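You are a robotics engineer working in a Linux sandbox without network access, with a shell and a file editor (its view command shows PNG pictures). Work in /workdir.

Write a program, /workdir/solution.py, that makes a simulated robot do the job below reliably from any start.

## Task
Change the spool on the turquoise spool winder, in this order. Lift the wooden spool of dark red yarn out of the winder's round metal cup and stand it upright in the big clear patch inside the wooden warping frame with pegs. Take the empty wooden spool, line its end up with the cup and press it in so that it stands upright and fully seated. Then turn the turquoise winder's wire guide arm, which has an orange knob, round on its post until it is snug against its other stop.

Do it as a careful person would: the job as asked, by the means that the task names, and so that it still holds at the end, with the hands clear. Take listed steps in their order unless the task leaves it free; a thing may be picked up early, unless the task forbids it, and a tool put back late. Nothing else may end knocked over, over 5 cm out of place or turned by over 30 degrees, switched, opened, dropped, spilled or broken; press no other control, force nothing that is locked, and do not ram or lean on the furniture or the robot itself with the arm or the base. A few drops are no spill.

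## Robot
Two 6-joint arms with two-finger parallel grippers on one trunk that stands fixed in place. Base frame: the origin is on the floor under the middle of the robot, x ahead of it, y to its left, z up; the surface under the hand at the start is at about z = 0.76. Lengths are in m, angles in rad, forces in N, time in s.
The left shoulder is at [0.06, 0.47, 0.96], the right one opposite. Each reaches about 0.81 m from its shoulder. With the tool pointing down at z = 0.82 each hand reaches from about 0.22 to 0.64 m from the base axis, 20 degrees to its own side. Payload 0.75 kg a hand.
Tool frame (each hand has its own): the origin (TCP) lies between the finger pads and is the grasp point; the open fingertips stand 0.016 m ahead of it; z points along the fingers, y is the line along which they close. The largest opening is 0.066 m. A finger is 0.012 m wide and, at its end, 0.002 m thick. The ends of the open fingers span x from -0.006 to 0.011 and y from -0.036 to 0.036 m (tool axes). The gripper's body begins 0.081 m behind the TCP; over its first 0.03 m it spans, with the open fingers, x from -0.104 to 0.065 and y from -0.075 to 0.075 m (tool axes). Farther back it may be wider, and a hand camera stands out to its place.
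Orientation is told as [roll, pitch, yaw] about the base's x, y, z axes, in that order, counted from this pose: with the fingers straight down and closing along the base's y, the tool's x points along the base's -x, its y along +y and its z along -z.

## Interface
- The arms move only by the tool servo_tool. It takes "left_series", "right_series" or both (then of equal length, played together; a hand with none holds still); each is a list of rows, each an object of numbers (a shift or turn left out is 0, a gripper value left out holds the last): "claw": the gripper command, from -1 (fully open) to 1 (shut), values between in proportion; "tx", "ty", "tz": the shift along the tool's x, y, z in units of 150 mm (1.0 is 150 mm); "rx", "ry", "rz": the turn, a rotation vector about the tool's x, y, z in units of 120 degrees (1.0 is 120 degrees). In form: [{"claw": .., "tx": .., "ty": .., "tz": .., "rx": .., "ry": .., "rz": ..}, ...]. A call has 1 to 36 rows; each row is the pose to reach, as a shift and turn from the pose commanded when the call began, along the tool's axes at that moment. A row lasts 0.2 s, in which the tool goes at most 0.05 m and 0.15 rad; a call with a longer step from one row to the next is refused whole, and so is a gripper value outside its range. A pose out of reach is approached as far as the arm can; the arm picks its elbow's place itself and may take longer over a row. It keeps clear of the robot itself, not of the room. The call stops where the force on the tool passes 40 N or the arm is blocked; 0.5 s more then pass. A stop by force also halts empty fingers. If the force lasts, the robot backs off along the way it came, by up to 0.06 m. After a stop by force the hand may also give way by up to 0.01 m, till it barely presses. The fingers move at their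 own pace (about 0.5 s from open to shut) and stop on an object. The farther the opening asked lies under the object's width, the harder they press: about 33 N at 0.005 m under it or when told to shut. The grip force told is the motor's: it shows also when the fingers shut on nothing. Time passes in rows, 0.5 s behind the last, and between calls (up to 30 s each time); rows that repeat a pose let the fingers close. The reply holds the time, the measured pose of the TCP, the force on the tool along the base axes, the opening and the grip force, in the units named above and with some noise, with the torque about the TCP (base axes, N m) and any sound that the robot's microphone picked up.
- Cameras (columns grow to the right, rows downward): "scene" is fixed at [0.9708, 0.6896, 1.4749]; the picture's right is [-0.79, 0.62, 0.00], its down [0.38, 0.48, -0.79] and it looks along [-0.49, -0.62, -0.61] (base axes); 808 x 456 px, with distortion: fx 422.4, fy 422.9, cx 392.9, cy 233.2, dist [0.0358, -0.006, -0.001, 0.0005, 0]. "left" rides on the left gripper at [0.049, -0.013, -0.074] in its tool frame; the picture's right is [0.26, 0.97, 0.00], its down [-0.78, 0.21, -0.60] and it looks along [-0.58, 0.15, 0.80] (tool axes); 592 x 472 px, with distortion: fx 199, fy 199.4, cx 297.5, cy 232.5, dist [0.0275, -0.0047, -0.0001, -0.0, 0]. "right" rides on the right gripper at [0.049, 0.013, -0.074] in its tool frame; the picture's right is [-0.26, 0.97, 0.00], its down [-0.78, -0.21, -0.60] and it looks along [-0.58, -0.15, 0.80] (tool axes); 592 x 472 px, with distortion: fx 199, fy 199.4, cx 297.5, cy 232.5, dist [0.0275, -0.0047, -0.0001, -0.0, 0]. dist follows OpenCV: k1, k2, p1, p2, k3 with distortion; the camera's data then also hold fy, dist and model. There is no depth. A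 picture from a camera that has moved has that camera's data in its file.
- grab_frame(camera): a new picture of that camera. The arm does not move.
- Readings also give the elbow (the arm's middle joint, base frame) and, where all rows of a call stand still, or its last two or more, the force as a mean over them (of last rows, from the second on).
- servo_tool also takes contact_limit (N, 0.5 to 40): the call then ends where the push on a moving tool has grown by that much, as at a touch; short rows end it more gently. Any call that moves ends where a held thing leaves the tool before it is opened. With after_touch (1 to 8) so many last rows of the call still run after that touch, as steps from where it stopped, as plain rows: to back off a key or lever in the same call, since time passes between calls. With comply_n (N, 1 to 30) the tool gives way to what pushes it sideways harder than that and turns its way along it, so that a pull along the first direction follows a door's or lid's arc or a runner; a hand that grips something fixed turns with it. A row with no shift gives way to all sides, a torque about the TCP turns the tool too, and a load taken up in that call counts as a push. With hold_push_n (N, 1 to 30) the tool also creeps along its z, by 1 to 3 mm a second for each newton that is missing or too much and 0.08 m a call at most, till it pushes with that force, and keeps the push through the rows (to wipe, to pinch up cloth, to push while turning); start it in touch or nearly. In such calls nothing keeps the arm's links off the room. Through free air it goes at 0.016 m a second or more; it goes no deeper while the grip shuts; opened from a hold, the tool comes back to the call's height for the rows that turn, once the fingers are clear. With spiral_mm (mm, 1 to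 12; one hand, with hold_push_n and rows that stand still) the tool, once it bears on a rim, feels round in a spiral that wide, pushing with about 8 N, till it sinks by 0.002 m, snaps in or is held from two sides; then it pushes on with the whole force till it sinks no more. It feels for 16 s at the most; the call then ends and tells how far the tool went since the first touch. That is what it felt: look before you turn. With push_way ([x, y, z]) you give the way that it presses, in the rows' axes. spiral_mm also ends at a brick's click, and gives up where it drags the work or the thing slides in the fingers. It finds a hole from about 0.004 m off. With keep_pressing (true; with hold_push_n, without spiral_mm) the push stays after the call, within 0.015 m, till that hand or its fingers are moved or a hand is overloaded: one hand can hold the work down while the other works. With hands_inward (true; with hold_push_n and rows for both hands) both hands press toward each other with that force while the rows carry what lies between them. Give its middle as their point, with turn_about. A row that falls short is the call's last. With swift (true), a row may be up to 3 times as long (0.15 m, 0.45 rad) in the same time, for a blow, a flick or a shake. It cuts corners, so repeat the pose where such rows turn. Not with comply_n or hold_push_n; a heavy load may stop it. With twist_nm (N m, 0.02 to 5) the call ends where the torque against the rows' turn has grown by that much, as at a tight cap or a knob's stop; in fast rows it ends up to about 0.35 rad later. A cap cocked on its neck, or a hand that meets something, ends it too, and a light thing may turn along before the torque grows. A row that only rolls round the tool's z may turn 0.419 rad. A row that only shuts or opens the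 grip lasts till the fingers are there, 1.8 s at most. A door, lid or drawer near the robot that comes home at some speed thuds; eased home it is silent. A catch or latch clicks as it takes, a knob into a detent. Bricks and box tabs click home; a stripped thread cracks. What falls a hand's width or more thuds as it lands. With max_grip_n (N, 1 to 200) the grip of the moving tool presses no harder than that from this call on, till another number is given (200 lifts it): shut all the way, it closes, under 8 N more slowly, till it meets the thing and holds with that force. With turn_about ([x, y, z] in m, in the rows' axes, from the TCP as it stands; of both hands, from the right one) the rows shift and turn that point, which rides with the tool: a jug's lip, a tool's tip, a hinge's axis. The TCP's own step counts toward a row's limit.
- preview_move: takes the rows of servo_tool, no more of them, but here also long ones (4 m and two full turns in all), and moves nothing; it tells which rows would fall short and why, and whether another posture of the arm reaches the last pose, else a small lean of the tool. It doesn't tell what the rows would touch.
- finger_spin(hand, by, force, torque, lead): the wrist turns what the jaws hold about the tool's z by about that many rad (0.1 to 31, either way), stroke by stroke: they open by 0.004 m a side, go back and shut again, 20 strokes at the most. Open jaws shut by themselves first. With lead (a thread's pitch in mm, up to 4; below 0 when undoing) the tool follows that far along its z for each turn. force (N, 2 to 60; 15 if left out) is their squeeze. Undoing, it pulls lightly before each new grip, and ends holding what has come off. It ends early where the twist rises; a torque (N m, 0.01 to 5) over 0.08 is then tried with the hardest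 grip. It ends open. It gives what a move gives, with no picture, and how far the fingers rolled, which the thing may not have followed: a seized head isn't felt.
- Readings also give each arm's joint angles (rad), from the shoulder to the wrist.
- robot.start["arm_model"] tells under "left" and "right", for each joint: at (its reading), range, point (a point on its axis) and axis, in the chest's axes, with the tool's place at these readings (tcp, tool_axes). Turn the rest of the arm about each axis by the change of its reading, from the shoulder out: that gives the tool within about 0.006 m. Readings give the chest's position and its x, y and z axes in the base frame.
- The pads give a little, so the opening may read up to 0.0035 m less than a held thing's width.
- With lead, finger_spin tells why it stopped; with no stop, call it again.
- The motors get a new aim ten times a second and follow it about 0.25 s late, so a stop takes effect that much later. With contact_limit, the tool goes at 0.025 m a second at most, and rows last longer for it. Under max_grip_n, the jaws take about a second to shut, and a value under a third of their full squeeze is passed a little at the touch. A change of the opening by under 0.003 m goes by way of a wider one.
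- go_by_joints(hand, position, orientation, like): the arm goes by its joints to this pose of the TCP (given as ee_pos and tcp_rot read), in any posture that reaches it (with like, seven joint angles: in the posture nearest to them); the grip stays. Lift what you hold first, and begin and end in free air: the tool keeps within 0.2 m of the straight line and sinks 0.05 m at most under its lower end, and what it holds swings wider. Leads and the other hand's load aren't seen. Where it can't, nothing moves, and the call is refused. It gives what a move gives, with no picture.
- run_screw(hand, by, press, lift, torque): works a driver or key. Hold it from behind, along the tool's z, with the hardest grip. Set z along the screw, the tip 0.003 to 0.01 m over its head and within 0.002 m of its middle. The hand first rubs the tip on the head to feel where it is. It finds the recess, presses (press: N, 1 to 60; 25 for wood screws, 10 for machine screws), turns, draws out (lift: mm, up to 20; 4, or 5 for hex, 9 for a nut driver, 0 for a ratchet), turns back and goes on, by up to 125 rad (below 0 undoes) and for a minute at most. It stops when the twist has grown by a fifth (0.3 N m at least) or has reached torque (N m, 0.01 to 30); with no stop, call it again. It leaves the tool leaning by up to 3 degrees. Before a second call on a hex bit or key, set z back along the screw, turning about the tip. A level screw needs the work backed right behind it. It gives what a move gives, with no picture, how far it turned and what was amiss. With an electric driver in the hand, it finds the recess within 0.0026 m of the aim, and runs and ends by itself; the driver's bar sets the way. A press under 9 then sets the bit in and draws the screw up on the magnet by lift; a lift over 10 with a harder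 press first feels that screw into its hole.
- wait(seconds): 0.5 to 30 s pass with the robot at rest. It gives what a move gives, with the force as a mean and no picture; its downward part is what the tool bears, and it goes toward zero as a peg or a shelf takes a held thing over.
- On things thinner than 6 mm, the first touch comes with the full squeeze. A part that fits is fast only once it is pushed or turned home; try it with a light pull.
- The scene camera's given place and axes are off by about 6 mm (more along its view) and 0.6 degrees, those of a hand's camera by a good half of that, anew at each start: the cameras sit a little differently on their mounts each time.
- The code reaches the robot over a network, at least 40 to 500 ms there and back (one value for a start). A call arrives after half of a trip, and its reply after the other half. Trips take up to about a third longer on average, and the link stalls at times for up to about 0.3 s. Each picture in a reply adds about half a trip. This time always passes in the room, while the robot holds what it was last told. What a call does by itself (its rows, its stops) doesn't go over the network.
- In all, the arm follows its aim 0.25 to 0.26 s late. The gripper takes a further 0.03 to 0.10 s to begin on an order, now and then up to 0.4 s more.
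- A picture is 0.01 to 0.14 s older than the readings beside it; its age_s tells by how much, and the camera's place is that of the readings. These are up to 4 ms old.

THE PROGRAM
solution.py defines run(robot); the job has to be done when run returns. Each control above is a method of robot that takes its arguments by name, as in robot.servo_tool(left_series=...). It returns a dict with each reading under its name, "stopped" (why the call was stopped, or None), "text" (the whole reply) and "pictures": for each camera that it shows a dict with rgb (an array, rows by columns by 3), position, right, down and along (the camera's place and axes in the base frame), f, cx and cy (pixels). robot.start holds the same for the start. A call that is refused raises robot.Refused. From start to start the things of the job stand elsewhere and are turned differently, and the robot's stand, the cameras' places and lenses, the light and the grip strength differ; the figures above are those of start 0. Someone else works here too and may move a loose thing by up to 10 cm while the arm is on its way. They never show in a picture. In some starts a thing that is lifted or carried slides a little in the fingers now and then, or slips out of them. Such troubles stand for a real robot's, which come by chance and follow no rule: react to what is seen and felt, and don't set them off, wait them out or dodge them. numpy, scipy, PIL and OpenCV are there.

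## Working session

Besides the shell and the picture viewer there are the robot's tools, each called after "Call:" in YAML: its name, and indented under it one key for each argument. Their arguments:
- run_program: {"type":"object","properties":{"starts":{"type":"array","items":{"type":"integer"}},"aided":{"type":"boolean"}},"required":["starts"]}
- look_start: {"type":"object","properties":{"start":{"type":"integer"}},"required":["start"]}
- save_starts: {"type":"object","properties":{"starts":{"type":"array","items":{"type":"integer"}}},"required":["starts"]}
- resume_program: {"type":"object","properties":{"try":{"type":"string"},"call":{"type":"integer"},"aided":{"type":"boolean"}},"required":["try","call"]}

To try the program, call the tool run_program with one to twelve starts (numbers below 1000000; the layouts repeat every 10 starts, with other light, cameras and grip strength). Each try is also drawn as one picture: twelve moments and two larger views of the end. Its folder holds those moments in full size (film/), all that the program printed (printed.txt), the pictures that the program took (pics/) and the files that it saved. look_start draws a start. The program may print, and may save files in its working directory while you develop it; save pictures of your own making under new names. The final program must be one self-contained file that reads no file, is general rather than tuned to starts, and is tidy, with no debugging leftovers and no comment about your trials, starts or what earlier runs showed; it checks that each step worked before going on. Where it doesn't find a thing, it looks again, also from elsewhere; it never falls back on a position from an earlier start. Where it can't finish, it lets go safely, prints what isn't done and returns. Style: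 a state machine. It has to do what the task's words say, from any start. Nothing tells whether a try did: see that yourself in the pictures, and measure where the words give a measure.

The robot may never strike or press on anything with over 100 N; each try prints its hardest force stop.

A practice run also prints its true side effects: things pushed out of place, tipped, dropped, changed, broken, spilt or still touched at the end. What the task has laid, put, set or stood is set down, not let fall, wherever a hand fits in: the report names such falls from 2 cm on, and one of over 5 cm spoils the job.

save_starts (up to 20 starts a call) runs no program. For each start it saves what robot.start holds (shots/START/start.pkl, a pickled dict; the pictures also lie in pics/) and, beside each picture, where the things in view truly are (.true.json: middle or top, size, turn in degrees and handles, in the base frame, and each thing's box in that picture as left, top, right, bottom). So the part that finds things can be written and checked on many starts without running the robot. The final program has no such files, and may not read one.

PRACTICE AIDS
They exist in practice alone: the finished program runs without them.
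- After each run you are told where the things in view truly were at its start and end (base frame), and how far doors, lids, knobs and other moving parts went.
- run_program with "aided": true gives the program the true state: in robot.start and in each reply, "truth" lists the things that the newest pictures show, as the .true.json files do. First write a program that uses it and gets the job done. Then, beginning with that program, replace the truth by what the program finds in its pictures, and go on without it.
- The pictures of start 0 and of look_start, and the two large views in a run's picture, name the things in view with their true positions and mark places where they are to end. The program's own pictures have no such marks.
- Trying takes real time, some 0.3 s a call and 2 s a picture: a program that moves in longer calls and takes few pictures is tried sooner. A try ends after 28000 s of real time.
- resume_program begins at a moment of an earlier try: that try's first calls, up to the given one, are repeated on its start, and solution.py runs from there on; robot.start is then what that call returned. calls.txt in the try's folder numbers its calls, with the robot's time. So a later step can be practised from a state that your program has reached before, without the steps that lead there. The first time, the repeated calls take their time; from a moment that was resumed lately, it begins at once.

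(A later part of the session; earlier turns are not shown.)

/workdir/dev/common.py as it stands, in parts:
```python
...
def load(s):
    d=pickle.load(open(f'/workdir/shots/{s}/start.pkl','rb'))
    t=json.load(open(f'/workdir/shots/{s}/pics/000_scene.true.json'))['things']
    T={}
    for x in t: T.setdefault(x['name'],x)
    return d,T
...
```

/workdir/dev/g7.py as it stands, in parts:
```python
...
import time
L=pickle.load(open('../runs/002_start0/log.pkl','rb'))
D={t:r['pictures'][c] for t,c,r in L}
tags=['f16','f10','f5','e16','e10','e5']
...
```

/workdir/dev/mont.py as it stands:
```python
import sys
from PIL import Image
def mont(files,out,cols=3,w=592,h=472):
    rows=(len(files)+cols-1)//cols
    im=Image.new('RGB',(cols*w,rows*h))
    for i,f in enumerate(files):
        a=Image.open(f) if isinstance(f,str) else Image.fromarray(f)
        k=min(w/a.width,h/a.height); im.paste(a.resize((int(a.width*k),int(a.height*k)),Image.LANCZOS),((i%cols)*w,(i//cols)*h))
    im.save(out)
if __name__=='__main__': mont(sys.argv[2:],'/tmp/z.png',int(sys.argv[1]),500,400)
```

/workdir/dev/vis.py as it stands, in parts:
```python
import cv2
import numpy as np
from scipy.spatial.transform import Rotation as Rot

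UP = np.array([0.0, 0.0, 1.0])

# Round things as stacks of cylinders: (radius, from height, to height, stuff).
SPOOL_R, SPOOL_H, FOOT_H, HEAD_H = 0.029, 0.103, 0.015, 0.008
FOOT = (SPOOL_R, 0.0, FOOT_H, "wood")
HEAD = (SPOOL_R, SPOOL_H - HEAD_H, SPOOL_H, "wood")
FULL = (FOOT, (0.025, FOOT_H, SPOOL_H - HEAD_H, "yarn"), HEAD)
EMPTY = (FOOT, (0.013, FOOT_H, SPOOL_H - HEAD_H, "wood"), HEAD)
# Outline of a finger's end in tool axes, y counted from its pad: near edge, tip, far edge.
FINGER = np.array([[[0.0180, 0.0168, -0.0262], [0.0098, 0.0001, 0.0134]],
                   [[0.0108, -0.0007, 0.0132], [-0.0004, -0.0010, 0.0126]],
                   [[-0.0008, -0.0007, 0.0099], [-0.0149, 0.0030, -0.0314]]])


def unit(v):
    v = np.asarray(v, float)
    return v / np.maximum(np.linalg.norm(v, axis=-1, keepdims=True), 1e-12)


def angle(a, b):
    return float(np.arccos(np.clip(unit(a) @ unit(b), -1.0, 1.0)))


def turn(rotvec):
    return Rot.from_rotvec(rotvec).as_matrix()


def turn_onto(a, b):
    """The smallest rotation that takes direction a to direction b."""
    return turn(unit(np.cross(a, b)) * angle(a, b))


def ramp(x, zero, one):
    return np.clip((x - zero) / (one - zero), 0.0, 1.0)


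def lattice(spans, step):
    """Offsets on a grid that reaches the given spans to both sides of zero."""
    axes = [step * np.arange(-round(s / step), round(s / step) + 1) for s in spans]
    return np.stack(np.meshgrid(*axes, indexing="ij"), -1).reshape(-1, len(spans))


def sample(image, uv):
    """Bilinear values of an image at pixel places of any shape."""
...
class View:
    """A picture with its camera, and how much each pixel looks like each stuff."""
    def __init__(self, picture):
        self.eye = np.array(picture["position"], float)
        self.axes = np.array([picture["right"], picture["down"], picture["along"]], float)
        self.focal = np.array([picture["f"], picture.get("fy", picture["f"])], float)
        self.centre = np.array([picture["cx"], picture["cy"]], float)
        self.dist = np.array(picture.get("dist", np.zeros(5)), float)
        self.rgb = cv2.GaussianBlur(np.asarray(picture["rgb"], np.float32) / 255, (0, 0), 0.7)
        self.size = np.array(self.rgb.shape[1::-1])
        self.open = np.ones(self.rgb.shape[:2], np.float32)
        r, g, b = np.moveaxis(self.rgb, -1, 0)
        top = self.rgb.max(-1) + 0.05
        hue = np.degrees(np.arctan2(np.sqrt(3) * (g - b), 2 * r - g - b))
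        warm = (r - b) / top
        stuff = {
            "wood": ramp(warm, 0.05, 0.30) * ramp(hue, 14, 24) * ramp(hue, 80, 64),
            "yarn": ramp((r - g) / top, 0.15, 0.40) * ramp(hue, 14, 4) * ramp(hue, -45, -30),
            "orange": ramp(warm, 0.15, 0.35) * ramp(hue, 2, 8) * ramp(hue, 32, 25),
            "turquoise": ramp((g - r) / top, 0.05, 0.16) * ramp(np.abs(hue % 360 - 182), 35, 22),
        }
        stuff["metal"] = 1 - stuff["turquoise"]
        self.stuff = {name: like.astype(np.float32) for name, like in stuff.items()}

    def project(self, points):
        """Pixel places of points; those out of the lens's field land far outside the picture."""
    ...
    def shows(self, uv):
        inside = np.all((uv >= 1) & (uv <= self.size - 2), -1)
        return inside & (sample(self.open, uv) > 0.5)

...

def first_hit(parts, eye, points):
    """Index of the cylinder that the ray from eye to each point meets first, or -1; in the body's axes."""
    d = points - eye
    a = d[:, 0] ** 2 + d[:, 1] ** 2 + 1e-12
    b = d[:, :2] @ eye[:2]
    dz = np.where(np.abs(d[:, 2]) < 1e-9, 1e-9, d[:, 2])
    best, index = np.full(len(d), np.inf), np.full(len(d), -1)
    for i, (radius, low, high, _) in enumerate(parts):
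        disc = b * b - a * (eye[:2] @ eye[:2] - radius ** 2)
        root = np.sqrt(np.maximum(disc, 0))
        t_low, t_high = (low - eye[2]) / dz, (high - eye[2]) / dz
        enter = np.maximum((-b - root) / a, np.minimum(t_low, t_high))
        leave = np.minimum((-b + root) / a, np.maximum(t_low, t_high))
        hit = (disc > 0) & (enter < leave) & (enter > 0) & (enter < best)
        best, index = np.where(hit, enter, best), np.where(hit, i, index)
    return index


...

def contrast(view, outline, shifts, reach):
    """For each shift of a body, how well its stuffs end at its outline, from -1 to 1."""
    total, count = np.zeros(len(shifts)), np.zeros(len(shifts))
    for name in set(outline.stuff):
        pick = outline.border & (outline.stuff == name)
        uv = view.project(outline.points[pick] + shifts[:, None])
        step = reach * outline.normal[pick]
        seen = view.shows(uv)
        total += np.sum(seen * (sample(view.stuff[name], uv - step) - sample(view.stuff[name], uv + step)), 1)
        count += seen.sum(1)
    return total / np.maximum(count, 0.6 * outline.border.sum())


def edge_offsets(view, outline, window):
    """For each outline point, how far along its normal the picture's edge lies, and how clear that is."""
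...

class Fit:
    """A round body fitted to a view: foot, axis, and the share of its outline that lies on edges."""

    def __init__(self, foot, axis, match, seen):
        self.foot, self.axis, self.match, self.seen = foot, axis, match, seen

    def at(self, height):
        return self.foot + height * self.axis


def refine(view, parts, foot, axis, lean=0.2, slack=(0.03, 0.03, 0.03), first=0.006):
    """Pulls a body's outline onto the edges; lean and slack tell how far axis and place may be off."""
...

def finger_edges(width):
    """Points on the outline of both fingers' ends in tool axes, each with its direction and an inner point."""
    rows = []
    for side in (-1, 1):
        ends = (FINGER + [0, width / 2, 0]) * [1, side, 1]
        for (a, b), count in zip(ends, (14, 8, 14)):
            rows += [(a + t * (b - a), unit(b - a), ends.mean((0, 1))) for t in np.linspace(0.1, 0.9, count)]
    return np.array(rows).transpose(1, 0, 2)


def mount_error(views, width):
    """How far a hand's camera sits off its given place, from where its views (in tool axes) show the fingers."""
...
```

```bash
cd /workdir/dev; python3 - <<'EOF'
s=open('vis.py').read()
head='''import cv2
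import numpy as np
from collections import namedtuple
from scipy.spatial.transform import Rotation as Rot

UP = np.array([0.0, 0.0, 1.0])
TABLE = 0.76

# Things are modelled as groups of parallel cylinders, each in the thing's own axes.
Part = namedtuple("Part", "radius low high stuff x y", defaults=(0.0, 0.0))
SPOOL_R, SPOOL_H, HEAD_MIDDLE = 0.029, 0.103, 0.0995
FOOT = Part(0.0288, 0.0005, 0.0145, "wood")
HEAD = Part(0.0288, 0.0968, 0.1027, "wood")
FULL = (FOOT, Part(0.0262, FOOT.high, HEAD.low, "yarn"), HEAD)
EMPTY = (FOOT, Part(0.013, FOOT.high, HEAD.low, "wood"), HEAD)

# The winder's origin is the middle of its cup's floor.
CUP_FLOOR = 0.076
CUP = Part(0.036, -0.012, 0.014, "grey")
WINDER = (CUP,
          Part(0.050, -0.014, -0.010, "grey", 0.0, 0.115),
          Part(0.015, -0.014, -0.012, "green", -0.110, -0.040),
          Part(0.014, -0.014, -0.012, "grey", -0.110, 0.025))
POST = np.array([-0.050, -0.105, 0.0])
KNOB = Part(0.010, 0.080, 0.100, "orange")
KNOB_ARM, GUIDE_SWING = 0.050, np.radians(75)

# The warping frame's origin is its middle on the table.
FRAME_X, FRAME_Y = 0.225, 0.260
PEG = Part(0.008, 0.040, 0.142, "wood")
FRAME = tuple([PEG._replace(x=x, y=y) for x in np.linspace(-FRAME_X, FRAME_X, 6) for y in (-FRAME_Y, FRAME_Y)]
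              + [PEG._replace(x=x, y=y) for x in (-FRAME_X, FRAME_X) for y in (-FRAME_Y / 2, 0.0, FRAME_Y / 2)])

'''
s=head+s[s.index("# Outline of a finger's end"):]
s=s.replace('''        }
        stuff["metal"] = 1 - stuff["turquoise"]
''','''            "green": ramp((g - b) / top, 0.04, 0.2) * ramp(np.abs(hue - 130), 35, 22),
        }
        stuff["grey"] = 1 - np.max(list(stuff.values()), 0)
''')
a=s.index('def first_hit'); b=s.index('def contrast')
s=s[:a]+'''class Pose:
    """Where a thing is; after a fit also the share of its outline that is in view and that lies on edges."""

    def __init__(self, origin, axes=np.eye(3), match=0.0, seen=0.0):
        self.origin, self.axes, self.match, self.seen = np.asarray(origin, float), axes, match, seen
        self.axis = axes[:, 2]

    def at(self, height):
        return self.origin + height * self.axis

    def place(self, point):
        return self.origin + np.asarray(point) @ self.axes.T

    def local(self, point):
        return (point - self.origin) @ self.axes

    def shifted(self, shift):
        return Pose(self.origin + shift, self.axes)

    def carrying(self, other):
        """The outer pose of what lies at other in this pose's axes."""
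        return Pose(self.place(other.origin), self.axes @ other.axes, other.match, other.seen)

    def inverse(self):
        return Pose(-self.origin @ self.axes, self.axes.T)


def first_hit(parts, eye, points):
    """Index of the cylinder that the ray from eye to each point meets first, or -1; in the thing's axes."""
    d = points - eye
    a = d[:, 0] ** 2 + d[:, 1] ** 2 + 1e-12
    dz = np.where(np.abs(d[:, 2]) < 1e-9, 1e-9, d[:, 2])
    best, index = np.full(len(d), np.inf), np.full(len(d), -1)
    for i, part in enumerate(parts):
        off = eye[:2] - (part.x, part.y)
        b = d[:, :2] @ off
        disc = b * b - a * (off @ off - part.radius ** 2)
        root = np.sqrt(np.maximum(disc, 0))
        t_low, t_high = (part.low - eye[2]) / dz, (part.high - eye[2]) / dz
        enter = np.maximum((-b - root) / a, np.minimum(t_low, t_high))
        leave = np.minimum((-b + root) / a, np.maximum(t_low, t_high))
        hit = (disc > 0) & (enter < leave) & (enter > 0) & (enter < best)
        best, index = np.where(hit, enter, best), np.where(hit, i, index)
    return index


def cylinder_edges(part, eye, spacing):
    """Rows of point, direction and way out for the rims and flanks that a cylinder turns to the eye."""
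    base = np.array([part.x, part.y, 0.0])
    off = eye - base
    bearing = np.arctan2(off[1], off[0])
    limb = np.arccos(min(1.0, part.radius / (np.hypot(off[0], off[1]) + 1e-9)))
    phi = np.linspace(-np.pi, np.pi, max(12, int(2 * np.pi * part.radius / spacing)), endpoint=False)
    out, near = heading(bearing + phi), np.abs(phi) < limb
    rows = []
    for z, sign in ((part.low, -1), (part.high, 1)):
        rim = np.c_[base + part.radius * out + z * UP, np.cross(UP, out), np.where(near[:, None], sign * UP, out)]
        rows.append(rim[near | (sign * (eye[2] - z) > 0)])
    z = np.arange(part.low + spacing / 2, part.high, spacing)
    for side in (-limb, limb) if limb else ():
        out = heading(np.full(len(z), bearing + side))
        rows.append(np.c_[base + part.radius * out + z[:, None] * UP, 0 * out + UP, out])
    return np.concatenate(rows)


class Outline:
    """Points on the edges that a view shows of a thing, with their outward normals in the picture."""

    def __init__(self, view, parts, pose, spacing):
        eye = pose.local(view.eye)
        rows = [cylinder_edges(part, eye, spacing) for part in parts]
        part = np.repeat(np.arange(len(parts)), [len(r) for r in rows])
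        point, along, away = np.split(np.concatenate(rows), 3, 1)
        across = unit(np.cross(point - eye, along))
        across *= np.sign(np.sum(across * away, 1))[:, None]
        keep = first_hit(parts, eye, point - 0.0007 * across) == part
        outer = first_hit(parts, eye, point + 0.0007 * across)
        names = np.array([p.stuff for p in parts] + [""])
        self.stuff = names[part[keep]]
        self.border = names[outer[keep]] != self.stuff
        self.points = pose.place(point[keep])
        self.uv = view.project(self.points)
        tangent = unit(view.project(pose.place((point + 1e-4 * along)[keep])) - self.uv)
        outward = view.project(pose.place((point + 1e-4 * across)[keep])) - self.uv
        normal = tangent[:, ::-1] * [1, -1]
        self.normal = normal * np.sign(np.sum(normal * outward, 1))[:, None]


'''+s[b:]
s=s.replace('def ramp(','''def heading(yaw):
    return np.stack([np.cos(yaw), np.sin(yaw), 0 * yaw], -1)


def bearing_of(v):
    return float(np.arctan2(v[1], v[0]))


def ramp(''',1)
a=s.index('class Fit'); b=s.index('def finger_edges')
s=s[:a]+'''def refine(view, parts, pose, slack=(0.03, 0.03, 0.03, 0.2, 0.2, 0.2), first=0.006):
    """Pulls a thing's outline onto the edges; slack tells how far its place and turn may be off."""
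    pivot = (parts[0].low + parts[-1].high) / 2 * UP
    middle, axes = pose.place(pivot), pose.axes
    stiff = 4 / np.array(slack) ** 2
    scale = view.scale(middle)
    for window in np.maximum(first * scale * np.array([1, 1, 0.7, 0.5, 0.35, 0.25, 0, 0, 0]), 2.5):
        outline = Outline(view, parts, Pose(middle - axes @ pivot, axes), max(0.0015, 2.5 / scale))
        offset, clear = edge_offsets(view, outline, round(2 * window) / 2)
        trust = clear * np.where(outline.border, 1.0, 0.4 * (window < 4))
        arm = outline.points - middle
        moves = [e + 0 * arm for e in np.eye(3)] + [np.cross(e, arm) for e in np.eye(3)]
        slope = np.stack([np.sum((view.project(outline.points + 1e-5 * m) - outline.uv) * outline.normal, 1)
                          for m in moves], 1) / 1e-5
        back = np.r_[pose.place(pivot) - middle, Rot.from_matrix(pose.axes @ axes.T).as_rotvec()]
        step = np.zeros(6)
        for width in (0.8, 0.5, 0.3, 0.25):
            w = trust / (1 + ((offset - slope @ step) / (width * window)) ** 2) ** 2
            step = np.linalg.solve(slope.T @ (slope * w[:, None]) + np.diag(stiff),
                                   slope.T @ (w * offset) + stiff * back)
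        middle, axes = middle + step[:3], turn(step[3:]) @ axes
    shown = view.shows(outline.uv) & outline.border
    on_edge = shown & (np.abs(offset - slope @ step) < 1.3) & (clear > 0.4)
    return Pose(middle - axes @ pivot, axes, on_edge.sum() / max(shown.sum(), 1),
                shown.sum() / max(outline.border.sum(), 1))


def seek(view, parts, pose, spans, step):
    """How well a thing's outline fits the colours at best within spans of a pose, and where."""
    shifts = lattice(spans, step)
    scale = view.scale(pose.at(parts[-1].high / 2))
    outline = Outline(view, parts, pose, max(0.004, 4 / scale))
    score = contrast(view, outline, shifts, max(1.5, 0.8 * step * scale))
    return float(score.max()), pose.shifted(shifts[np.argmax(score)])


def best_of(results):
    return max(results, key=lambda result: result[0], default=(-1.0, None))


def comb(view, parts, pose, spans, step):
    """Like seek over a wide stretch of the table, tile by tile since the outline changes with the place."""
    tile = 16 * step
    poses = [pose.shifted(shift) for shift in lattice((spans[0], spans[1], 0), tile)]
    corners = lattice((tile / 2, tile / 2, 0), tile / 2)
    return [seek(view, parts, p, (tile / 2, tile / 2, spans[2]), step) for p in poses
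            if view.shows(view.project(p.at(parts[-1].high / 2) + corners)).any()]


'''+s[b:]
s=s.replace("0.6 * outline.border.sum())","0.6 * outline.border.sum() + 1)")
open('vis.py','w').write(s)
EOF
cat > find.py <<'EOF'
from vis import *
# ---
WORKPLACE = Pose([0.55, 0.1, TABLE])
WORKPLACE_SPANS = (0.32, 0.56, 0.0)
UPRIGHT = (0.03, 0.03, 0.0003, 0.003, 0.003, 0.2)


def knob_at(swing):
    """The guide arm's knob as a part of the winder, the arm being swung in from its outer stop."""
    x, y, _ = POST + KNOB_ARM * heading(swing)
    return KNOB._replace(x=x, y=y)


def guide_swing(view, winder, spool):
    """How well the knob shows and how far the guide arm is swung in."""
    scores = []
    for swing in np.radians(np.arange(-20.0, 96.0)):
        outline = Outline(view, spool + (knob_at(swing),), winder, 0.002)
        outline.border &= outline.stuff == "orange"
        scores.append((contrast(view, outline, np.zeros((1, 3)), 1.5)[0], swing))
    return best_of(scores)


def find_winder(view):
    """The winder, by the red spool in its cup and by the keys, plate and knob around it."""
    score, spool = best_of(comb(view, FULL[1:], WORKPLACE.shifted(CUP_FLOOR * UP), WORKPLACE_SPANS, 0.005))
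    around = WINDER[1:] + (knob_at(0.0),)
    scores = []
    for yaw in np.radians(np.arange(-180, 180, 2)):
        pose = Pose(spool.origin, turn(yaw * UP))
        scores.append((np.mean([seek(view, (part,), pose, (0.004, 0.004, 0), 0.002)[0] for part in around]), pose))
    score2, pose = best_of(scores)
    return score, score2, refine(view, WINDER + (knob_at(0.0),) + FULL, pose, UPRIGHT)


def find_frame(view, near, span):
    """The warping frame, where most of its pegs fall on what looks like pegs."""
    step, reach = 0.005, span + np.hypot(FRAME_X, FRAME_Y)
    tiles = int(np.ceil(reach / (16 * step)))
    cells = step * np.stack(np.meshgrid(np.arange(16), np.arange(16), [0]), -1).reshape(-1, 3)
    corner = np.r_[near[:2] - 16 * step * tiles, TABLE]
    pegs = np.zeros((32 * tiles, 32 * tiles), np.float32)
    for row, column in np.ndindex(2 * tiles, 2 * tiles):
        pose = Pose(corner + step * np.array([16 * column + 8, 16 * row + 8, 0]))
        outline = Outline(view, (PEG._replace(low=0.075),), pose, 0.006)
        score = contrast(view, outline, cells - [8 * step, 8 * step, 0], max(1.5, step * view.scale(pose.at(0.1))))
        pegs[16 * row:16 * row + 16, 16 * column:16 * column + 16] = score.reshape(16, 16)
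    pegs = cv2.dilate(np.maximum(pegs, 0), np.ones((3, 3), np.uint8))
    middles = np.r_[near[:2], TABLE] + lattice((span, span, 0), step)
    layout = np.array([(peg.x, peg.y, 0.0) for peg in FRAME])
    scores = []
    for yaw in np.radians(np.arange(-90, 90)):
        score = sample(pegs, (middles[:, None] + layout @ turn(yaw * UP).T - corner)[..., :2] / step).mean(1)
        scores.append((score.max(), Pose(middles[np.argmax(score)], turn(yaw * UP))))
    return best_of(scores) + (pegs,)
EOF
cat > dr.py <<'EOF'
from vis import *
# ---
def draw(v,items,box=None,k=2):
    im=cv2.resize((v.rgb*255).astype(np.uint8),None,fx=k,fy=k,interpolation=cv2.INTER_CUBIC)
    for parts,f in items:
        o=Outline(v,parts,f,max(0.002,3/v.scale(f.origin)))
        for u,b in zip(o.uv,o.border):
            if abs(u).max()<3000: cv2.circle(im,(int((u[0]+.5)*k),int((u[1]+.5)*k)),1 if k>1 else 0,(0,255,0) if b else (0,0,255),-1)
    return im if box is None else im[box[1]*k:box[3]*k,box[0]*k:box[2]*k]
EOF
cat > t1.py <<'EOF'
from common import *
from mont import mont
from dr import *
from find import *
import time
out=[];P=[]
for s in range(20):
    d,T=load(s); v=View(d['pictures']['scene']); t0=time.time(); c=np.array(T['spool winder chuck']['top'])
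    a,b,w=find_winder(v); t1=time.time()
    es=sorted(comb(v,EMPTY,WORKPLACE,WORKPLACE_SPANS,0.005),key=lambda r:-r[0]); e=refine(v,EMPTY,es[0][1],UPRIGHT); t2=time.time()
    e2=[x for x in es if np.linalg.norm(x[1].origin-e.origin)>0.06][0]
    fs,f,pg=find_frame(v,c+[0.3,0.2,0],0.3); P.append(pg)
    print(s,'W %.2f %.2f m%.2f'%(a,b,w.match),((w.origin-c)*1e3).round(0),'%.1f'%np.degrees(bearing_of(w.axes[:,0])),'E %.2f m%.2f (%.2f m%.2f)'%(es[0][0],e.match,e2[0],refine(v,EMPTY,e2[1],UPRIGHT).match),((e.origin-T['empty spool']['centre'])*1e3).round(0)[:2],'F %.2f'%fs,((f.origin-c)*1e3).round(0)[:2],np.degrees(bearing_of(f.axes[:,0])).round(),'t %.1f %.1f %.1f'%(t1-t0,t2-t1,time.time()-t2))
    if s in (3,11,13): out.append(draw(v,[(WINDER+FULL+(knob_at(0.),),w),(EMPTY,e),(FRAME,f)],k=1))
m=np.mean(P,0); out.append(np.repeat((m[::-1]/m.max()*255).astype(np.uint8)[...,None],3,2)[50:210,50:260])
mont(out,'/tmp/z.png',2,808,456)
EOF
export OMP_NUM_THREADS=1; time python3 t1.py
```

```text
0 W 0.84 0.72 m0.88 [-2. -7.  0.] -0.2 E 0.81 m1.00 (0.35 m0.19) [-2. -8.] F 0.56 [370. 275.] 0.0 t 1.4 0.5 2.8
1 W 0.82 0.69 m0.74 [ -9. -17.   0.] 0.1 E 0.62 m0.95 (0.36 m0.26) [ -8. -10.] F 0.54 [365. 265.] 0.0 t 0.9 0.3 2.2
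2 W 0.91 0.69 m0.81 [-15. -35.   0.] 0.6 E 0.71 m0.90 (0.39 m0.48) [-14. -30.] F 0.57 [355. 250.] 0.0 t 1.0 0.4 2.7
3 W 0.76 0.85 m0.83 [ 6. -5. -0.] -0.2 E 0.80 m0.89 (0.48 m0.57) [ 8. -3.] F 0.56 [380. 275.] 0.0 t 1.1 0.3 2.2
4 W 0.95 0.66 m0.68 [-1. -5. -0.] -0.1 E 0.93 m1.00 (0.37 m0.17) [ -1. -14.] F 0.60 [360. 270.] 0.0 t 1.1 0.5 2.7
5 W 0.81 0.59 m0.80 [12. 12. -0.] -1.3 E 0.57 m0.66 (0.57 m0.93) [ 323. -820.] F 0.63 [385. 300.] 0.0 t 1.3 0.4 2.1
6 W 0.83 0.61 m0.81 [-10.  -9.   0.] -1.1 E 0.69 m1.00 (0.40 m0.24) [-8. -4.] F 0.52 [365. 275.] 0.0 t 0.8 0.3 2.2
7 W 0.74 0.75 m0.86 [  3. -11.   0.] -0.5 E 0.70 m1.00 (0.38 m0.19) [ 2. -9.] F 0.48 [375. 270.] 0.0 t 0.9 0.3 2.2
8 W 0.91 0.59 m0.74 [-7.  3. -0.] -0.5 E 0.97 m1.00 (0.40 m0.15) [-9.  4.] F 0.55 [360. 285.] 0.0 t 0.9 0.4 2.2
9 W 0.93 0.76 m0.81 [21.  1. -0.] 0.2 E 0.73 m1.00 (0.53 m0.64) [22. -4.] F 0.46 [380. 275.] 0.0 t 0.9 0.3 2.1
10 W 0.75 0.78 m0.82 [-10.  11.   0.] -0.7 E 0.92 m0.97 (0.50 m0.60) [-10.  10.] F 0.68 [360. 290.] 0.0 t 0.9 0.3 2.1
11 W 0.80 0.72 m0.70 [ 2. -7.  0.] -0.4 E 0.88 m0.96 (0.36 m0.45) [ 5. -8.] F 0.78 [375. 270.] 0.0 t 0.9 0.4 2.2
12 W 0.62 0.67 m0.88 [14. 14. -0.] 0.1 E 0.58 m1.00 (0.57 m0.64) [12. 11.] F 0.46 [380. 290.] 0.0 t 0.9 0.3 2.2
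13 W 0.79 0.63 m0.85 [9. 2. 0.] 0.9 E 0.74 m0.96 (0.47 m0.60) [7. 4.] F 0.73 [380. 290.] 0.0 t 0.9 0.3 2.2
14 W 0.88 0.69 m0.78 [  6. -13.  -0.] -0.5 E 0.51 m1.00 (0.33 m0.37) [  5. -14.] F 0.66 [375. 270.] 0.0 t 0.9 0.4 2.3
15 W 0.87 0.69 m0.66 [ 4. -2.  0.] -0.3 E 0.79 m1.00 (0.37 m0.32) [ 4. -0.] F 0.59 [375. 285.] 0.0 t 1.0 0.3 2.3
16 W 0.73 0.57 m0.78 [-2.  4.  0.] 0.8 E 0.73 m0.85 (0.30 m0.16) [-2.  6.] F 0.61 [370. 295.] 0.0 t 1.4 0.5 2.8
17 W 0.84 0.53 m0.90 [6. 4. 0.] -0.0 E 0.89 m0.97 (0.44 m0.25) [7. 0.] F 0.37 [370. 275.] 0.0 t 1.3 0.4 2.7
18 W 0.84 0.72 m0.86 [  8. -11.   0.] -0.9 E 0.68 m1.00 (0.37 m0.19) [10. -8.] F 0.55 [380. 270.] 0.0 t 1.3 0.5 2.8
19 W 0.72 0.72 m0.80 [ -6. -18.   0.] -0.3 E 0.56 m0.99 (0.48 m0.58) [ -3. -12.] F 0.55 [370. 265.] 0.0 t 1.0 0.4 2.6
real	1m18.188s
user	1m20.635s
sys	0m1.505s
```

View /tmp/z.png

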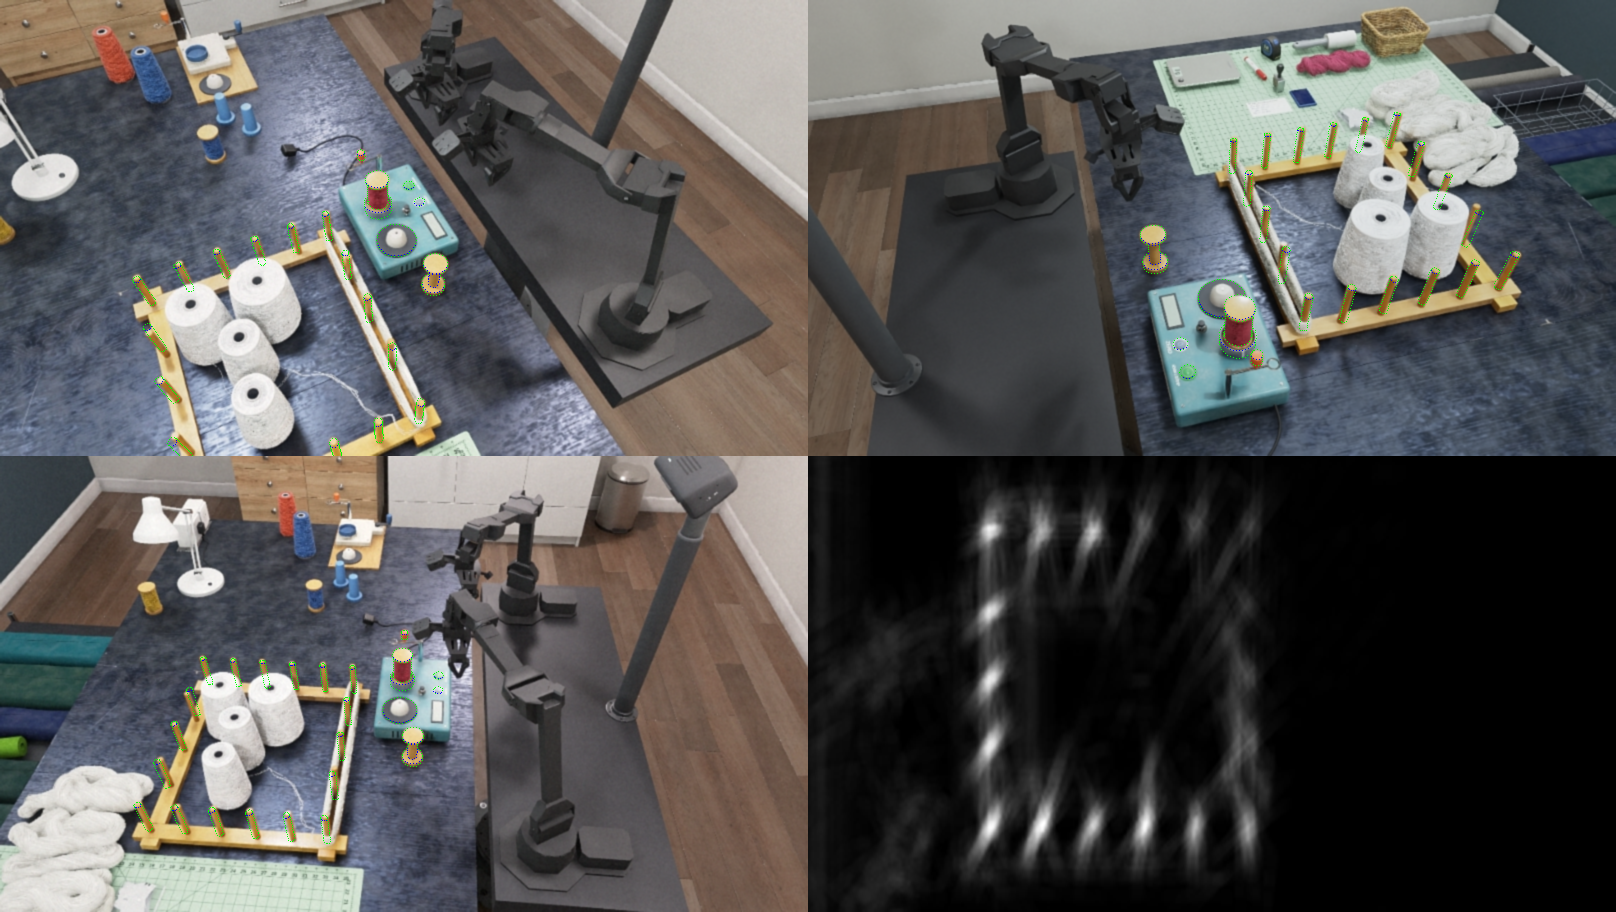

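```bash
cd /workdir/dev; sed -i 's/    return best_of(scores) + (pegs,)/    return best_of(scores)/' find.py; cat > arm.py <<'EOF'
from vis import *
# ---
SHOULDER = {"left": np.array([0.06, 0.47, 0.96]), "right": np.array([0.06, -0.47, 0.96])}
FINGERS_DOWN = np.diag([-1.0, 1.0, -1.0])
WRIST_TO_TCP, EASY_REACH = 0.2, 0.58
OPENING = 0.066
OPEN, SHUT = -1.0, 1.0


def tool_axes(yaw, tilt):
    """Fingers closing level, tilted from straight down towards the given bearing."""
    return turn(yaw * UP) @ turn([0, -tilt, 0]) @ FINGERS_DOWN


def claw_for(width):
    return 1 - 2 * width / OPENING


class Arm:
    """One arm with its camera. Poses are those of the true tool, as far as the pictures have told them."""

    def __init__(self, robot, side):
        self.robot, self.side, self.shoulder = robot, side, SHOULDER[side]
        self.reply = robot.start
        self.aim = self.reading
        self.skew = np.eye(3)
        picture = robot.start["pictures"].get(side) or robot.grab_frame(camera=side)["pictures"][side]
        view = View(picture)
        self.mount = self.reading.inverse().carrying(Pose(view.eye, Rot.from_matrix(view.axes.T).as_matrix()))
        self.mount_error = np.zeros(3)

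    @property
    def reading(self):
        axes = Rot.from_euler("xyz", self.reply[self.side + "_tcp_rot"]).as_matrix() @ FINGERS_DOWN
        return Pose(self.reply[self.side + "_ee_pos"], axes)

    @property
    def pose(self):
        return Pose(self.reading.origin, self.reading.axes @ self.skew)

    @property
    def width(self):
        return self.reply[self.side + "_grip_width"]

    def bearing(self, point):
        return bearing_of(point - self.shoulder)

    def send(self, aims, claw=None, pace=0.035, dwell=0, **options):
        """Commands poses one after the other along straight lines; tells whether the arm ran to the end."""
        path, last = [], self.aim
        for aim in aims:
            shift, spin = aim.origin - last.origin, Rot.from_matrix(aim.axes @ last.axes.T).as_rotvec()
            count = int(max(np.linalg.norm(shift) / pace, np.linalg.norm(spin) / 0.12)) + 1
            path += [Pose(last.origin + t * shift, turn(t * spin) @ last.axes) for t in np.arange(1, count + 1) / count]
            last = aim
        path += [last] * dwell
        for first in range(0, len(path), 36):
            rows = []
            for pose in path[first:first + 36]:
                spin = Rot.from_matrix(self.aim.axes.T @ pose.axes).as_rotvec()
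                values = np.r_[self.aim.local(pose.origin) / 0.15, spin / np.radians(120)]
                rows.append(dict(zip(("tx", "ty", "tz", "rx", "ry", "rz"), values.tolist())))
                if claw is not None:
                    rows[-1]["claw"] = float(claw)
            self.reply = self.robot.servo_tool(**{self.side + "_series": rows}, **options)
            self.aim = self.reading if self.reply["stopped"] else pose
            if self.reply["stopped"]:
                return False
        return True

    def go(self, *poses, **options):
        return self.send([Pose(p.origin, p.axes @ self.skew.T) for p in poses], **options)

    def nudge(self, shift, **options):
        return self.send([self.aim.shifted(shift)], **options)

    def grip(self, claw, **options):
        return self.send([self.aim], claw=claw, dwell=2, **options)

    def settle(self, goal, within=(0.0015, 0.0008, 0.0025), tries=7):
        """Leads the command past the joints' friction till the tool is within (outward, sideways, up) of goal."""
        ways = turn(self.bearing(goal.origin) * UP)
        for _ in range(tries):
            miss = (goal.origin - self.pose.origin) @ ways
            spin = Rot.from_matrix(goal.axes @ self.pose.axes.T).as_rotvec()
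            off = np.abs(miss) > within
            if not off.any() and np.linalg.norm(spin) < np.radians(1.0):
                return True
            lead = (self.aim.origin - self.pose.origin) @ ways
            lead = np.where(off & (lead * miss < 0), 0.0, np.clip(lead, -0.016, 0.016))
            twist = np.clip(Rot.from_matrix(self.aim.axes @ self.reading.axes.T).as_rotvec(), -0.03, 0.03)
            self.send([Pose(goal.origin + ways @ lead, turn(twist) @ goal.axes @ self.skew.T)], pace=0.012, dwell=1)
        return False

    def view(self, picture):
        """A picture of this hand's camera, placed by the true tool pose, with the fingers masked out."""
        view = View(picture)
        read = Pose(view.eye, Rot.from_matrix(view.axes.T).as_matrix()).carrying(self.mount.inverse())
        view.tool = Pose(read.origin, read.axes @ self.skew)
        camera = view.tool.carrying(self.mount.shifted(self.mount_error))
        view.eye, view.axes = camera.origin, camera.axes.T
        corners = np.r_[FINGER.reshape(-1, 3), [[-0.022, 0.005, -0.06], [0.022, 0.025, -0.045], [0.0, 0.03, -0.06]]]
        for side in (-1, 1):
            uv = view.project(view.tool.place((corners + [0, self.width / 2, 0]) * [1, side, 1]))
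            cv2.fillConvexPoly(view.open, cv2.convexHull(np.clip(uv, -3000, 3000).astype(np.int32)), 0)
        view.open = cv2.erode(view.open, np.ones((5, 5), np.uint8))
        return view

    def look(self):
        return self.view(self.robot.grab_frame(camera=self.side)["pictures"][self.side])

    def calibrate(self, views):
        """Finds where the camera really sits, from views in which the fingers are open."""
        for view in views:
            view.eye, view.axes = self.mount.origin, self.mount.axes.T
        error, score = mount_error(views, self.width)
        if score > 0.4:
            self.mount_error = error

    def align(self, view, fit, yaw=None):
        """Learns the tool's skew from a thing that stands upright (and has this yaw); gives the thing's pose."""
        fix = turn_onto(fit.axis, UP) if yaw is None else turn(yaw * UP) @ fit.axes.T
        self.skew = self.skew @ view.tool.axes.T @ fix @ view.tool.axes
        return Pose(view.tool.origin + fix @ (fit.origin - view.tool.origin), fix @ fit.axes, fit.match, fit.seen)
EOF
cat > dbg.py <<'EOF'
# ---
import pickle as _pk
from PIL import Image as _Im
_LOG=[]; _N=[0]
np.set_printoptions(precision=1,suppress=True,linewidth=200)
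_send=Arm.send
def _dsend(self,aims,**k):
    ok=_send(self,aims,**k); r=self.reply; h=self.side
    extra={a:b for a,b in r.items() if not a.startswith(('left_','right_','chest','left joints','right joints')) and a not in ('text','pictures','truth','clock','stopped')}
    tr=''
    for t in r.get('truth',[]):
        if t['name'] in ('full spool','empty spool'): tr+=' %s%s/%s'%(t['name'][0],t['centre'],t['tilt'])
        if t['name'].endswith('guide arm'): tr+=' g%s'%t['now']
    print('  #',h[0],'t%.1f'%r['clock'],self.pose.origin*1e3,'lead',(self.aim.origin-self.pose.origin)*1e3,'F',np.array(r[h+'_wrist_force']).round(0),'w%.1f/%.0f'%(self.width*1e3,r[h+'_gripper_force']),r['stopped'] or '',extra or '',tr)
    return ok
Arm.send=_dsend
_vinit=View.__init__
def _dinit(self,p):
    _vinit(self,p); self.pic=p; _N[0]+=1; self.n=_N[0]
View.__init__=_dinit
_refine=refine
def refine(view,parts,pose,*a,**k):
    f=_refine(view,parts,pose,*a,**k); t=getattr(view,'tool',None)
    _LOG.append(dict(n=view.n,pic=view.pic,eye=view.eye,axes=view.axes,open=np.packbits(view.open>0),tool=t and (t.origin,t.axes),parts=[tuple(p) for p in parts],prior=(pose.origin,pose.axes),fit=(f.origin,f.axes,f.match,f.seen)))
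    print('  # fit',len(_LOG)-1,'v%d'%view.n,len(parts),parts[min(1,len(parts)-1)].stuff,f.origin*1e3,np.degrees(Rot.from_matrix(f.axes).as_rotvec()),'m%.2f s%.2f'%(f.match,f.seen))
    return f
_align=Arm.align
def _dalign(self,*a,**k):
    p=_align(self,*a,**k); print('  # skew',self.side,np.degrees(Rot.from_matrix(self.skew).as_rotvec()),'->',p.origin*1e3,'mount',self.mount_error*1e3); return p
Arm.align=_dalign
_run=run
def run(robot):
    import sys,io
    real=sys.stdout; buf=sys.stdout=io.StringIO()
    try: _run(robot)
    finally:
        sys.stdout=real; open('trace.txt','w').write(buf.getvalue()); _pk.dump(_LOG,open('log.pkl','wb'))
        print('\n'.join(l for l in buf.getvalue().splitlines() if not l.startswith('  #')))
EOF
cat > job.py <<'EOF'
from find import *
from arm import *
# ---
def sight(arm, parts, guess, span, view=None):
    view = view or arm.look()
    score, pose = seek(view, parts, guess, (span, span, min(span, 0.02)), span / 8)
    return view, refine(view, parts, pose)


def take(arm, parts, spool, tilt, yaw=None):
    axes = tool_axes(arm.bearing(spool.origin), tilt)
    for back, span in ((0.11, 0.025), (0.045, 0.012), (0.0, 0.008)):
        goal = Pose(spool.at(HEAD_MIDDLE) - back * axes[:, 2] - 0.001 * axes[:, 0], axes)
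        if back > 0.1:
            arm.go(goal, claw=OPEN)
        else:
            arm.settle(goal)
        spool = arm.align(*sight(arm, parts, spool, span), yaw)
    arm.settle(Pose(spool.at(HEAD_MIDDLE) - 0.001 * axes[:, 0], axes))
    arm.grip(SHUT)
    view, fit = sight(arm, parts, spool, 0.006)
    print("  # head in tool", view.tool.local(fit.at(HEAD_MIDDLE)) * 1e3)
    return spool, view.tool.inverse().carrying(fit)


def rehold(arm, parts, hold):
    view = arm.look()
    view, fit = sight(arm, parts, view.tool.carrying(hold), 0.01, view)
    hold = view.tool.inverse().carrying(fit)
    print("  # head in tool", hold.at(HEAD_MIDDLE) * 1e3, np.degrees(hold.axis))
    return hold


def hand_for(arm, hold, foot, tilt):
    axes = tool_axes(arm.bearing(foot), tilt)
    axes = turn_onto(axes @ hold.axis, UP) @ axes
    return Pose(foot - axes @ hold.origin, axes)


def run(robot):
    left, right = Arm(robot, "left"), Arm(robot, "right")
    scene = View(robot.start["pictures"]["scene"])
    _, _, winder = find_winder(scene)
    _, frame = find_frame(scene, np.array([0.8, 0.2, 0]), 0.3)
    empty = max((refine(scene, EMPTY, p, UPRIGHT) for s, p in comb(scene, EMPTY, WORKPLACE, WORKPLACE_SPANS, 0.005) if s > 0.45), key=lambda f: f.match)
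    yaw = bearing_of(winder.axes[:, 0])
    tilt = np.radians(50)
    right.go(Pose([0.3, -0.42, 1.1], tool_axes(0.2, 0.2)))
    axes = tool_axes(left.bearing(winder.origin), np.radians(30))
    left.go(Pose(winder.at(0.1) - 0.13 * heading(left.bearing(winder.origin)) + 0.08 * UP, axes))
    left.calibrate([left.look(), left.view(robot.start["pictures"]["left"])])
    whole = FULL + WINDER + (knob_at(0.0),)
    near = left.align(*sight(left, whole, winder, 0.05), yaw)
    shift = (near.origin - winder.origin) * [1, 1, 0]
    frame, empty = frame.shifted(shift), empty.shifted(shift)
    patch = frame.place([-FRAME_X + 0.139, FRAME_Y - 0.14, 0])
    left.go(Pose(patch + 0.28 * UP - 0.2 * heading(left.bearing(patch)), tool_axes(left.bearing(patch), np.radians(35))))
    frame = left.align(*sight(left, FRAME, frame, 0.03), bearing_of(frame.axes[:, 0]))
    patch = frame.place([-FRAME_X + 0.139, FRAME_Y - 0.14, 0])
    print("patch", patch * 1e3)
    cup, hold = take(left, whole, near, tilt, yaw)
    skew_cup = left.skew
    for k in range(4):
        left.nudge(0.008 * UP, pace=0.004)
    left.go(hand_for(left, hold, cup.at(0.05), tilt), pace=0.01)
    hold = rehold(left, FULL, hold)
    out = heading(left.bearing(patch))
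    left.go(hand_for(left, hold, cup.at(0.09) - 0.08 * heading(left.bearing(cup.origin)), tilt), hand_for(left, hold, patch + 0.18 * UP - 0.2 * out, tilt), pace=0.025)
    hold = rehold(left, FULL, hold)
    frame = left.align(*sight(left, FRAME, frame, 0.02), bearing_of(frame.axes[:, 0]))
    patch = frame.place([-FRAME_X + 0.139, FRAME_Y - 0.14, 0])
    left.go(hand_for(left, hold, patch + 0.175 * UP - 0.085 * out, tilt), hand_for(left, hold, patch + 0.07 * UP, tilt), pace=0.02)
    left.settle(hand_for(left, hold, patch + 0.06 * UP, tilt), (0.003, 0.003, 0.01))
    robot.grab_frame(camera="scene")
    left.settle(hand_for(left, hold, patch + 0.015 * UP, tilt), (0.003, 0.003, 0.01))
    hold = rehold(left, FULL, hold)
    for k in range(7):
        left.nudge(-0.004 * UP, pace=0.004)
    robot.grab_frame(camera="scene")
    hold = rehold(left, FULL, hold)
    left.send([left.reading])
    left.grip(OPEN)
    hold = rehold(left, FULL, hold)
    left.nudge(0.07 * UP, pace=0.015)
    left.nudge(0.09 * UP - 0.1 * out)
    sight(left, FULL, Pose(patch), 0.02)
    left.nudge(0.02 * UP - 0.2 * out)
    spot, hold = take(left, EMPTY, empty, tilt)
    left.nudge(0.05 * UP, pace=0.012)
    hold = rehold(left, EMPTY, hold)
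    left.nudge(0.1 * UP)
    left.skew = skew_cup
    out = heading(left.bearing(cup.origin))
    left.go(hand_for(left, hold, cup.at(0.05) - 0.08 * out + 0.06 * np.cross(out, UP), tilt), pace=0.025)
    sight(left, WINDER + (knob_at(0.0),), cup, 0.01)
    left.go(hand_for(left, hold, cup.at(0.045), tilt), pace=0.02)
    hold = rehold(left, EMPTY, hold)
    left.settle(hand_for(left, hold, cup.at(0.024), tilt), (0.001, 0.0007, 0.004))
    hold = rehold(left, EMPTY, hold)
    for k in range(10):
        left.nudge(-0.005 * UP, pace=0.003)
    hold = rehold(left, EMPTY + (CUP,), hold)
    left.send([left.reading], pace=0.01)
    left.grip(OPEN)
    left.nudge(-0.08 * left.pose.axes[:, 2], pace=0.012)
    whole = EMPTY + WINDER + (knob_at(0.0),)
    sight(left, whole, cup, 0.01)
    left.go(Pose([0.32, 0.25, 1.08], tool_axes(-0.7, 0.4)))
    knob = cup.place(POST + KNOB_ARM * heading(0.0) + 0.09 * UP)
    right.go(Pose(knob + [-0.05, 0.02, 0.1], tool_axes(yaw + 0.4, 0.1)))
    right.calibrate([right.look(), right.view(robot.start["pictures"]["right"])])
    w = right.align(*sight(right, whole, cup, 0.03), yaw)
    at = lambda a, up=0.0: Pose(w.place(POST + KNOB_ARM * heading(a) + (0.094 + up) * UP), tool_axes(yaw + a, 0.0))
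    right.go(at(0.0, 0.05), claw=claw_for(0.045))
    w = right.align(*sight(right, whole, w, 0.01), yaw)
    right.settle(at(0.0, 0.03))
    right.settle(at(0.0))
    sight(right, whole, w, 0.01)
    right.grip(SHUT, max_grip_n=12)
    right.go(*[at(a) for a in np.radians(np.arange(5, 66, 5))])
    for a in (70, 75, 80, 85):
        right.go(at(np.radians(a)))
    right.send([right.reading])
    right.grip(claw_for(0.04))
    right.nudge(0.07 * UP, pace=0.012)
    sight(right, EMPTY + WINDER + (knob_at(GUIDE_SWING),), w, 0.01)
    right.go(Pose(knob + [-0.05, 0.02, 0.1], tool_axes(yaw + 0.4, 0.1)), claw=OPEN)
    sight(right, EMPTY + WINDER + (knob_at(GUIDE_SWING),), w, 0.01)
EOF
cat > build.py <<'EOF'
import sys
def body(f): s=open('/workdir/dev/'+f).read(); return s.split('# ---\n',1)[-1].strip('\n')
fs=['vis.py','find.py','arm.py','job.py']+sys.argv[1:]
open('/workdir/solution.py','w').write('\n\n\n'.join(map(body,fs))+'\n')
EOF
cat > show.py <<'EOF'
import sys,glob,pickle
from dr import *
from mont import mont
def loadlog(run): return pickle.load(open(glob.glob('/workdir/runs/%03d_*'%int(run))[0]+'/log.pkl','rb'))
def mkview(e):
    v=View(e['pic']); v.eye,v.axes=e['eye'],e['axes']; v.open=np.unpackbits(e['open'])[:v.open.size].reshape(v.open.shape).astype(np.float32)
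    if e['tool']: v.tool=Pose(*e['tool'])
    return v
if __name__=='__main__':
    out=[]
    for a in sys.argv[1:]:
        run,_,ids=a.partition(':'); L=loadlog(run)
        for i in ([int(x) for x in ids.split(',')] if ids else [i for i,e in enumerate(L) if e['tool']]):
            e=L[i]; parts=[Part(*p) for p in e['parts']]
            im=draw(mkview(e),[(parts,Pose(*e['fit']))],((130,0,470,255) if len(parts)<5 else (60,0,540,360)) if e['tool'] else None).copy()
            cv2.putText(im,'%s:%d m%.2f'%(run,i,e['fit'][2]),(5,im.shape[0]-10),0,im.shape[0]/450,(255,255,0),2); out.append(im)
    c=2 if len(out)<=4 else 3 if len(out)<=6 else 4 if len(out)<=16 else 6
    w=min(680,1680//c); mont(out,'/tmp/z.png',min(c,len(out)),w,w*3//4)
EOF
python3 build.py dbg.py; cd ..; python3 -c "import solution"
```

```text
(no output)
```

Call:
run_program:
  starts: [0]
  aided: true

```text
start 0: the program ran to its end; ended at 192 s after 136 calls; force stops 0; side effects: none; picture: runs/004_start0/film.png
truly, at the start (base frame, m): full spool middle [0.48, -0.08, 0.887], turned -90.0 degrees; space inside the warping board top [0.75, 0.32, 0.76], turned -90.0 degrees; empty spool middle [0.391, 0.205, 0.811], turned -180.0 degrees; spool winder chuck top [0.48, -0.08, 0.836], turned -90.0 degrees; spool winder guide arm middle [0.455, -0.185, 0.89], turned to 0.0 degrees (shut 0.0, open 75.0); spool winder run key middle [0.37, -0.12, 0.824], slid to -0.0 (shut 0.0, open 0.002); counter zero key middle [0.37, -0.055, 0.824], slid to -0.0 (shut 0.0, open 0.002); spool winder chuck middle [0.48, -0.08, 0.835], turned to -0.0 degrees (shut 0.0, open 360.0); spool winder middle [0.44, -0.05, 0.808], turned -90.0 degrees
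truly, at the end (base frame, m): full spool middle [0.765, 0.315, 0.812], turned -56.0 degrees; space inside the warping board top [0.75, 0.32, 0.76], turned -90.0 degrees; empty spool middle [0.391, 0.205, 0.811], turned -180.0 degrees; spool winder chuck top [0.48, -0.08, 0.836], turned -90.0 degrees; spool winder guide arm middle [0.437, -0.161, 0.89], turned to 75.0 degrees (shut 0.0, open 75.0); spool winder run key middle [0.37, -0.12, 0.824], slid to -0.0 (shut 0.0, open 0.002); spool winder chuck middle [0.48, -0.08, 0.835], turned to 3.7 degrees (shut 0.0, open 360.0); counter zero key middle [0.37, -0.055, 0.824], slid to -0.0 (shut 0.0, open 0.002); spool winder middle [0.44, -0.05, 0.808], turned -90.0 degrees; spool winder cord middle [0.479, -0.358, 0.769]; spool winder plug middle [0.623, -0.42, 0.78], turned -88.0 degrees
truly, parts that move: spool winder guide arm turns from 0 (shut) to 75 (open) degrees: 0 at the start, 0 to 75 on the way, 75 at the end; spool winder run key slides from 0 (shut) to 2 (open) mm: -0 at the start, -0 to -0 on the way, -0 at the end; counter zero key slides from 0 (shut) to 2 (open) mm: -0 at the start, -0 to -0 on the way, -0 at the end; spool winder chuck turns from 0 (shut) to 360 (open) degrees: -0 at the start, -0.6 to 4.3 on the way, 3.7 at the end
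patch [757.1 307.7 756.6]
```

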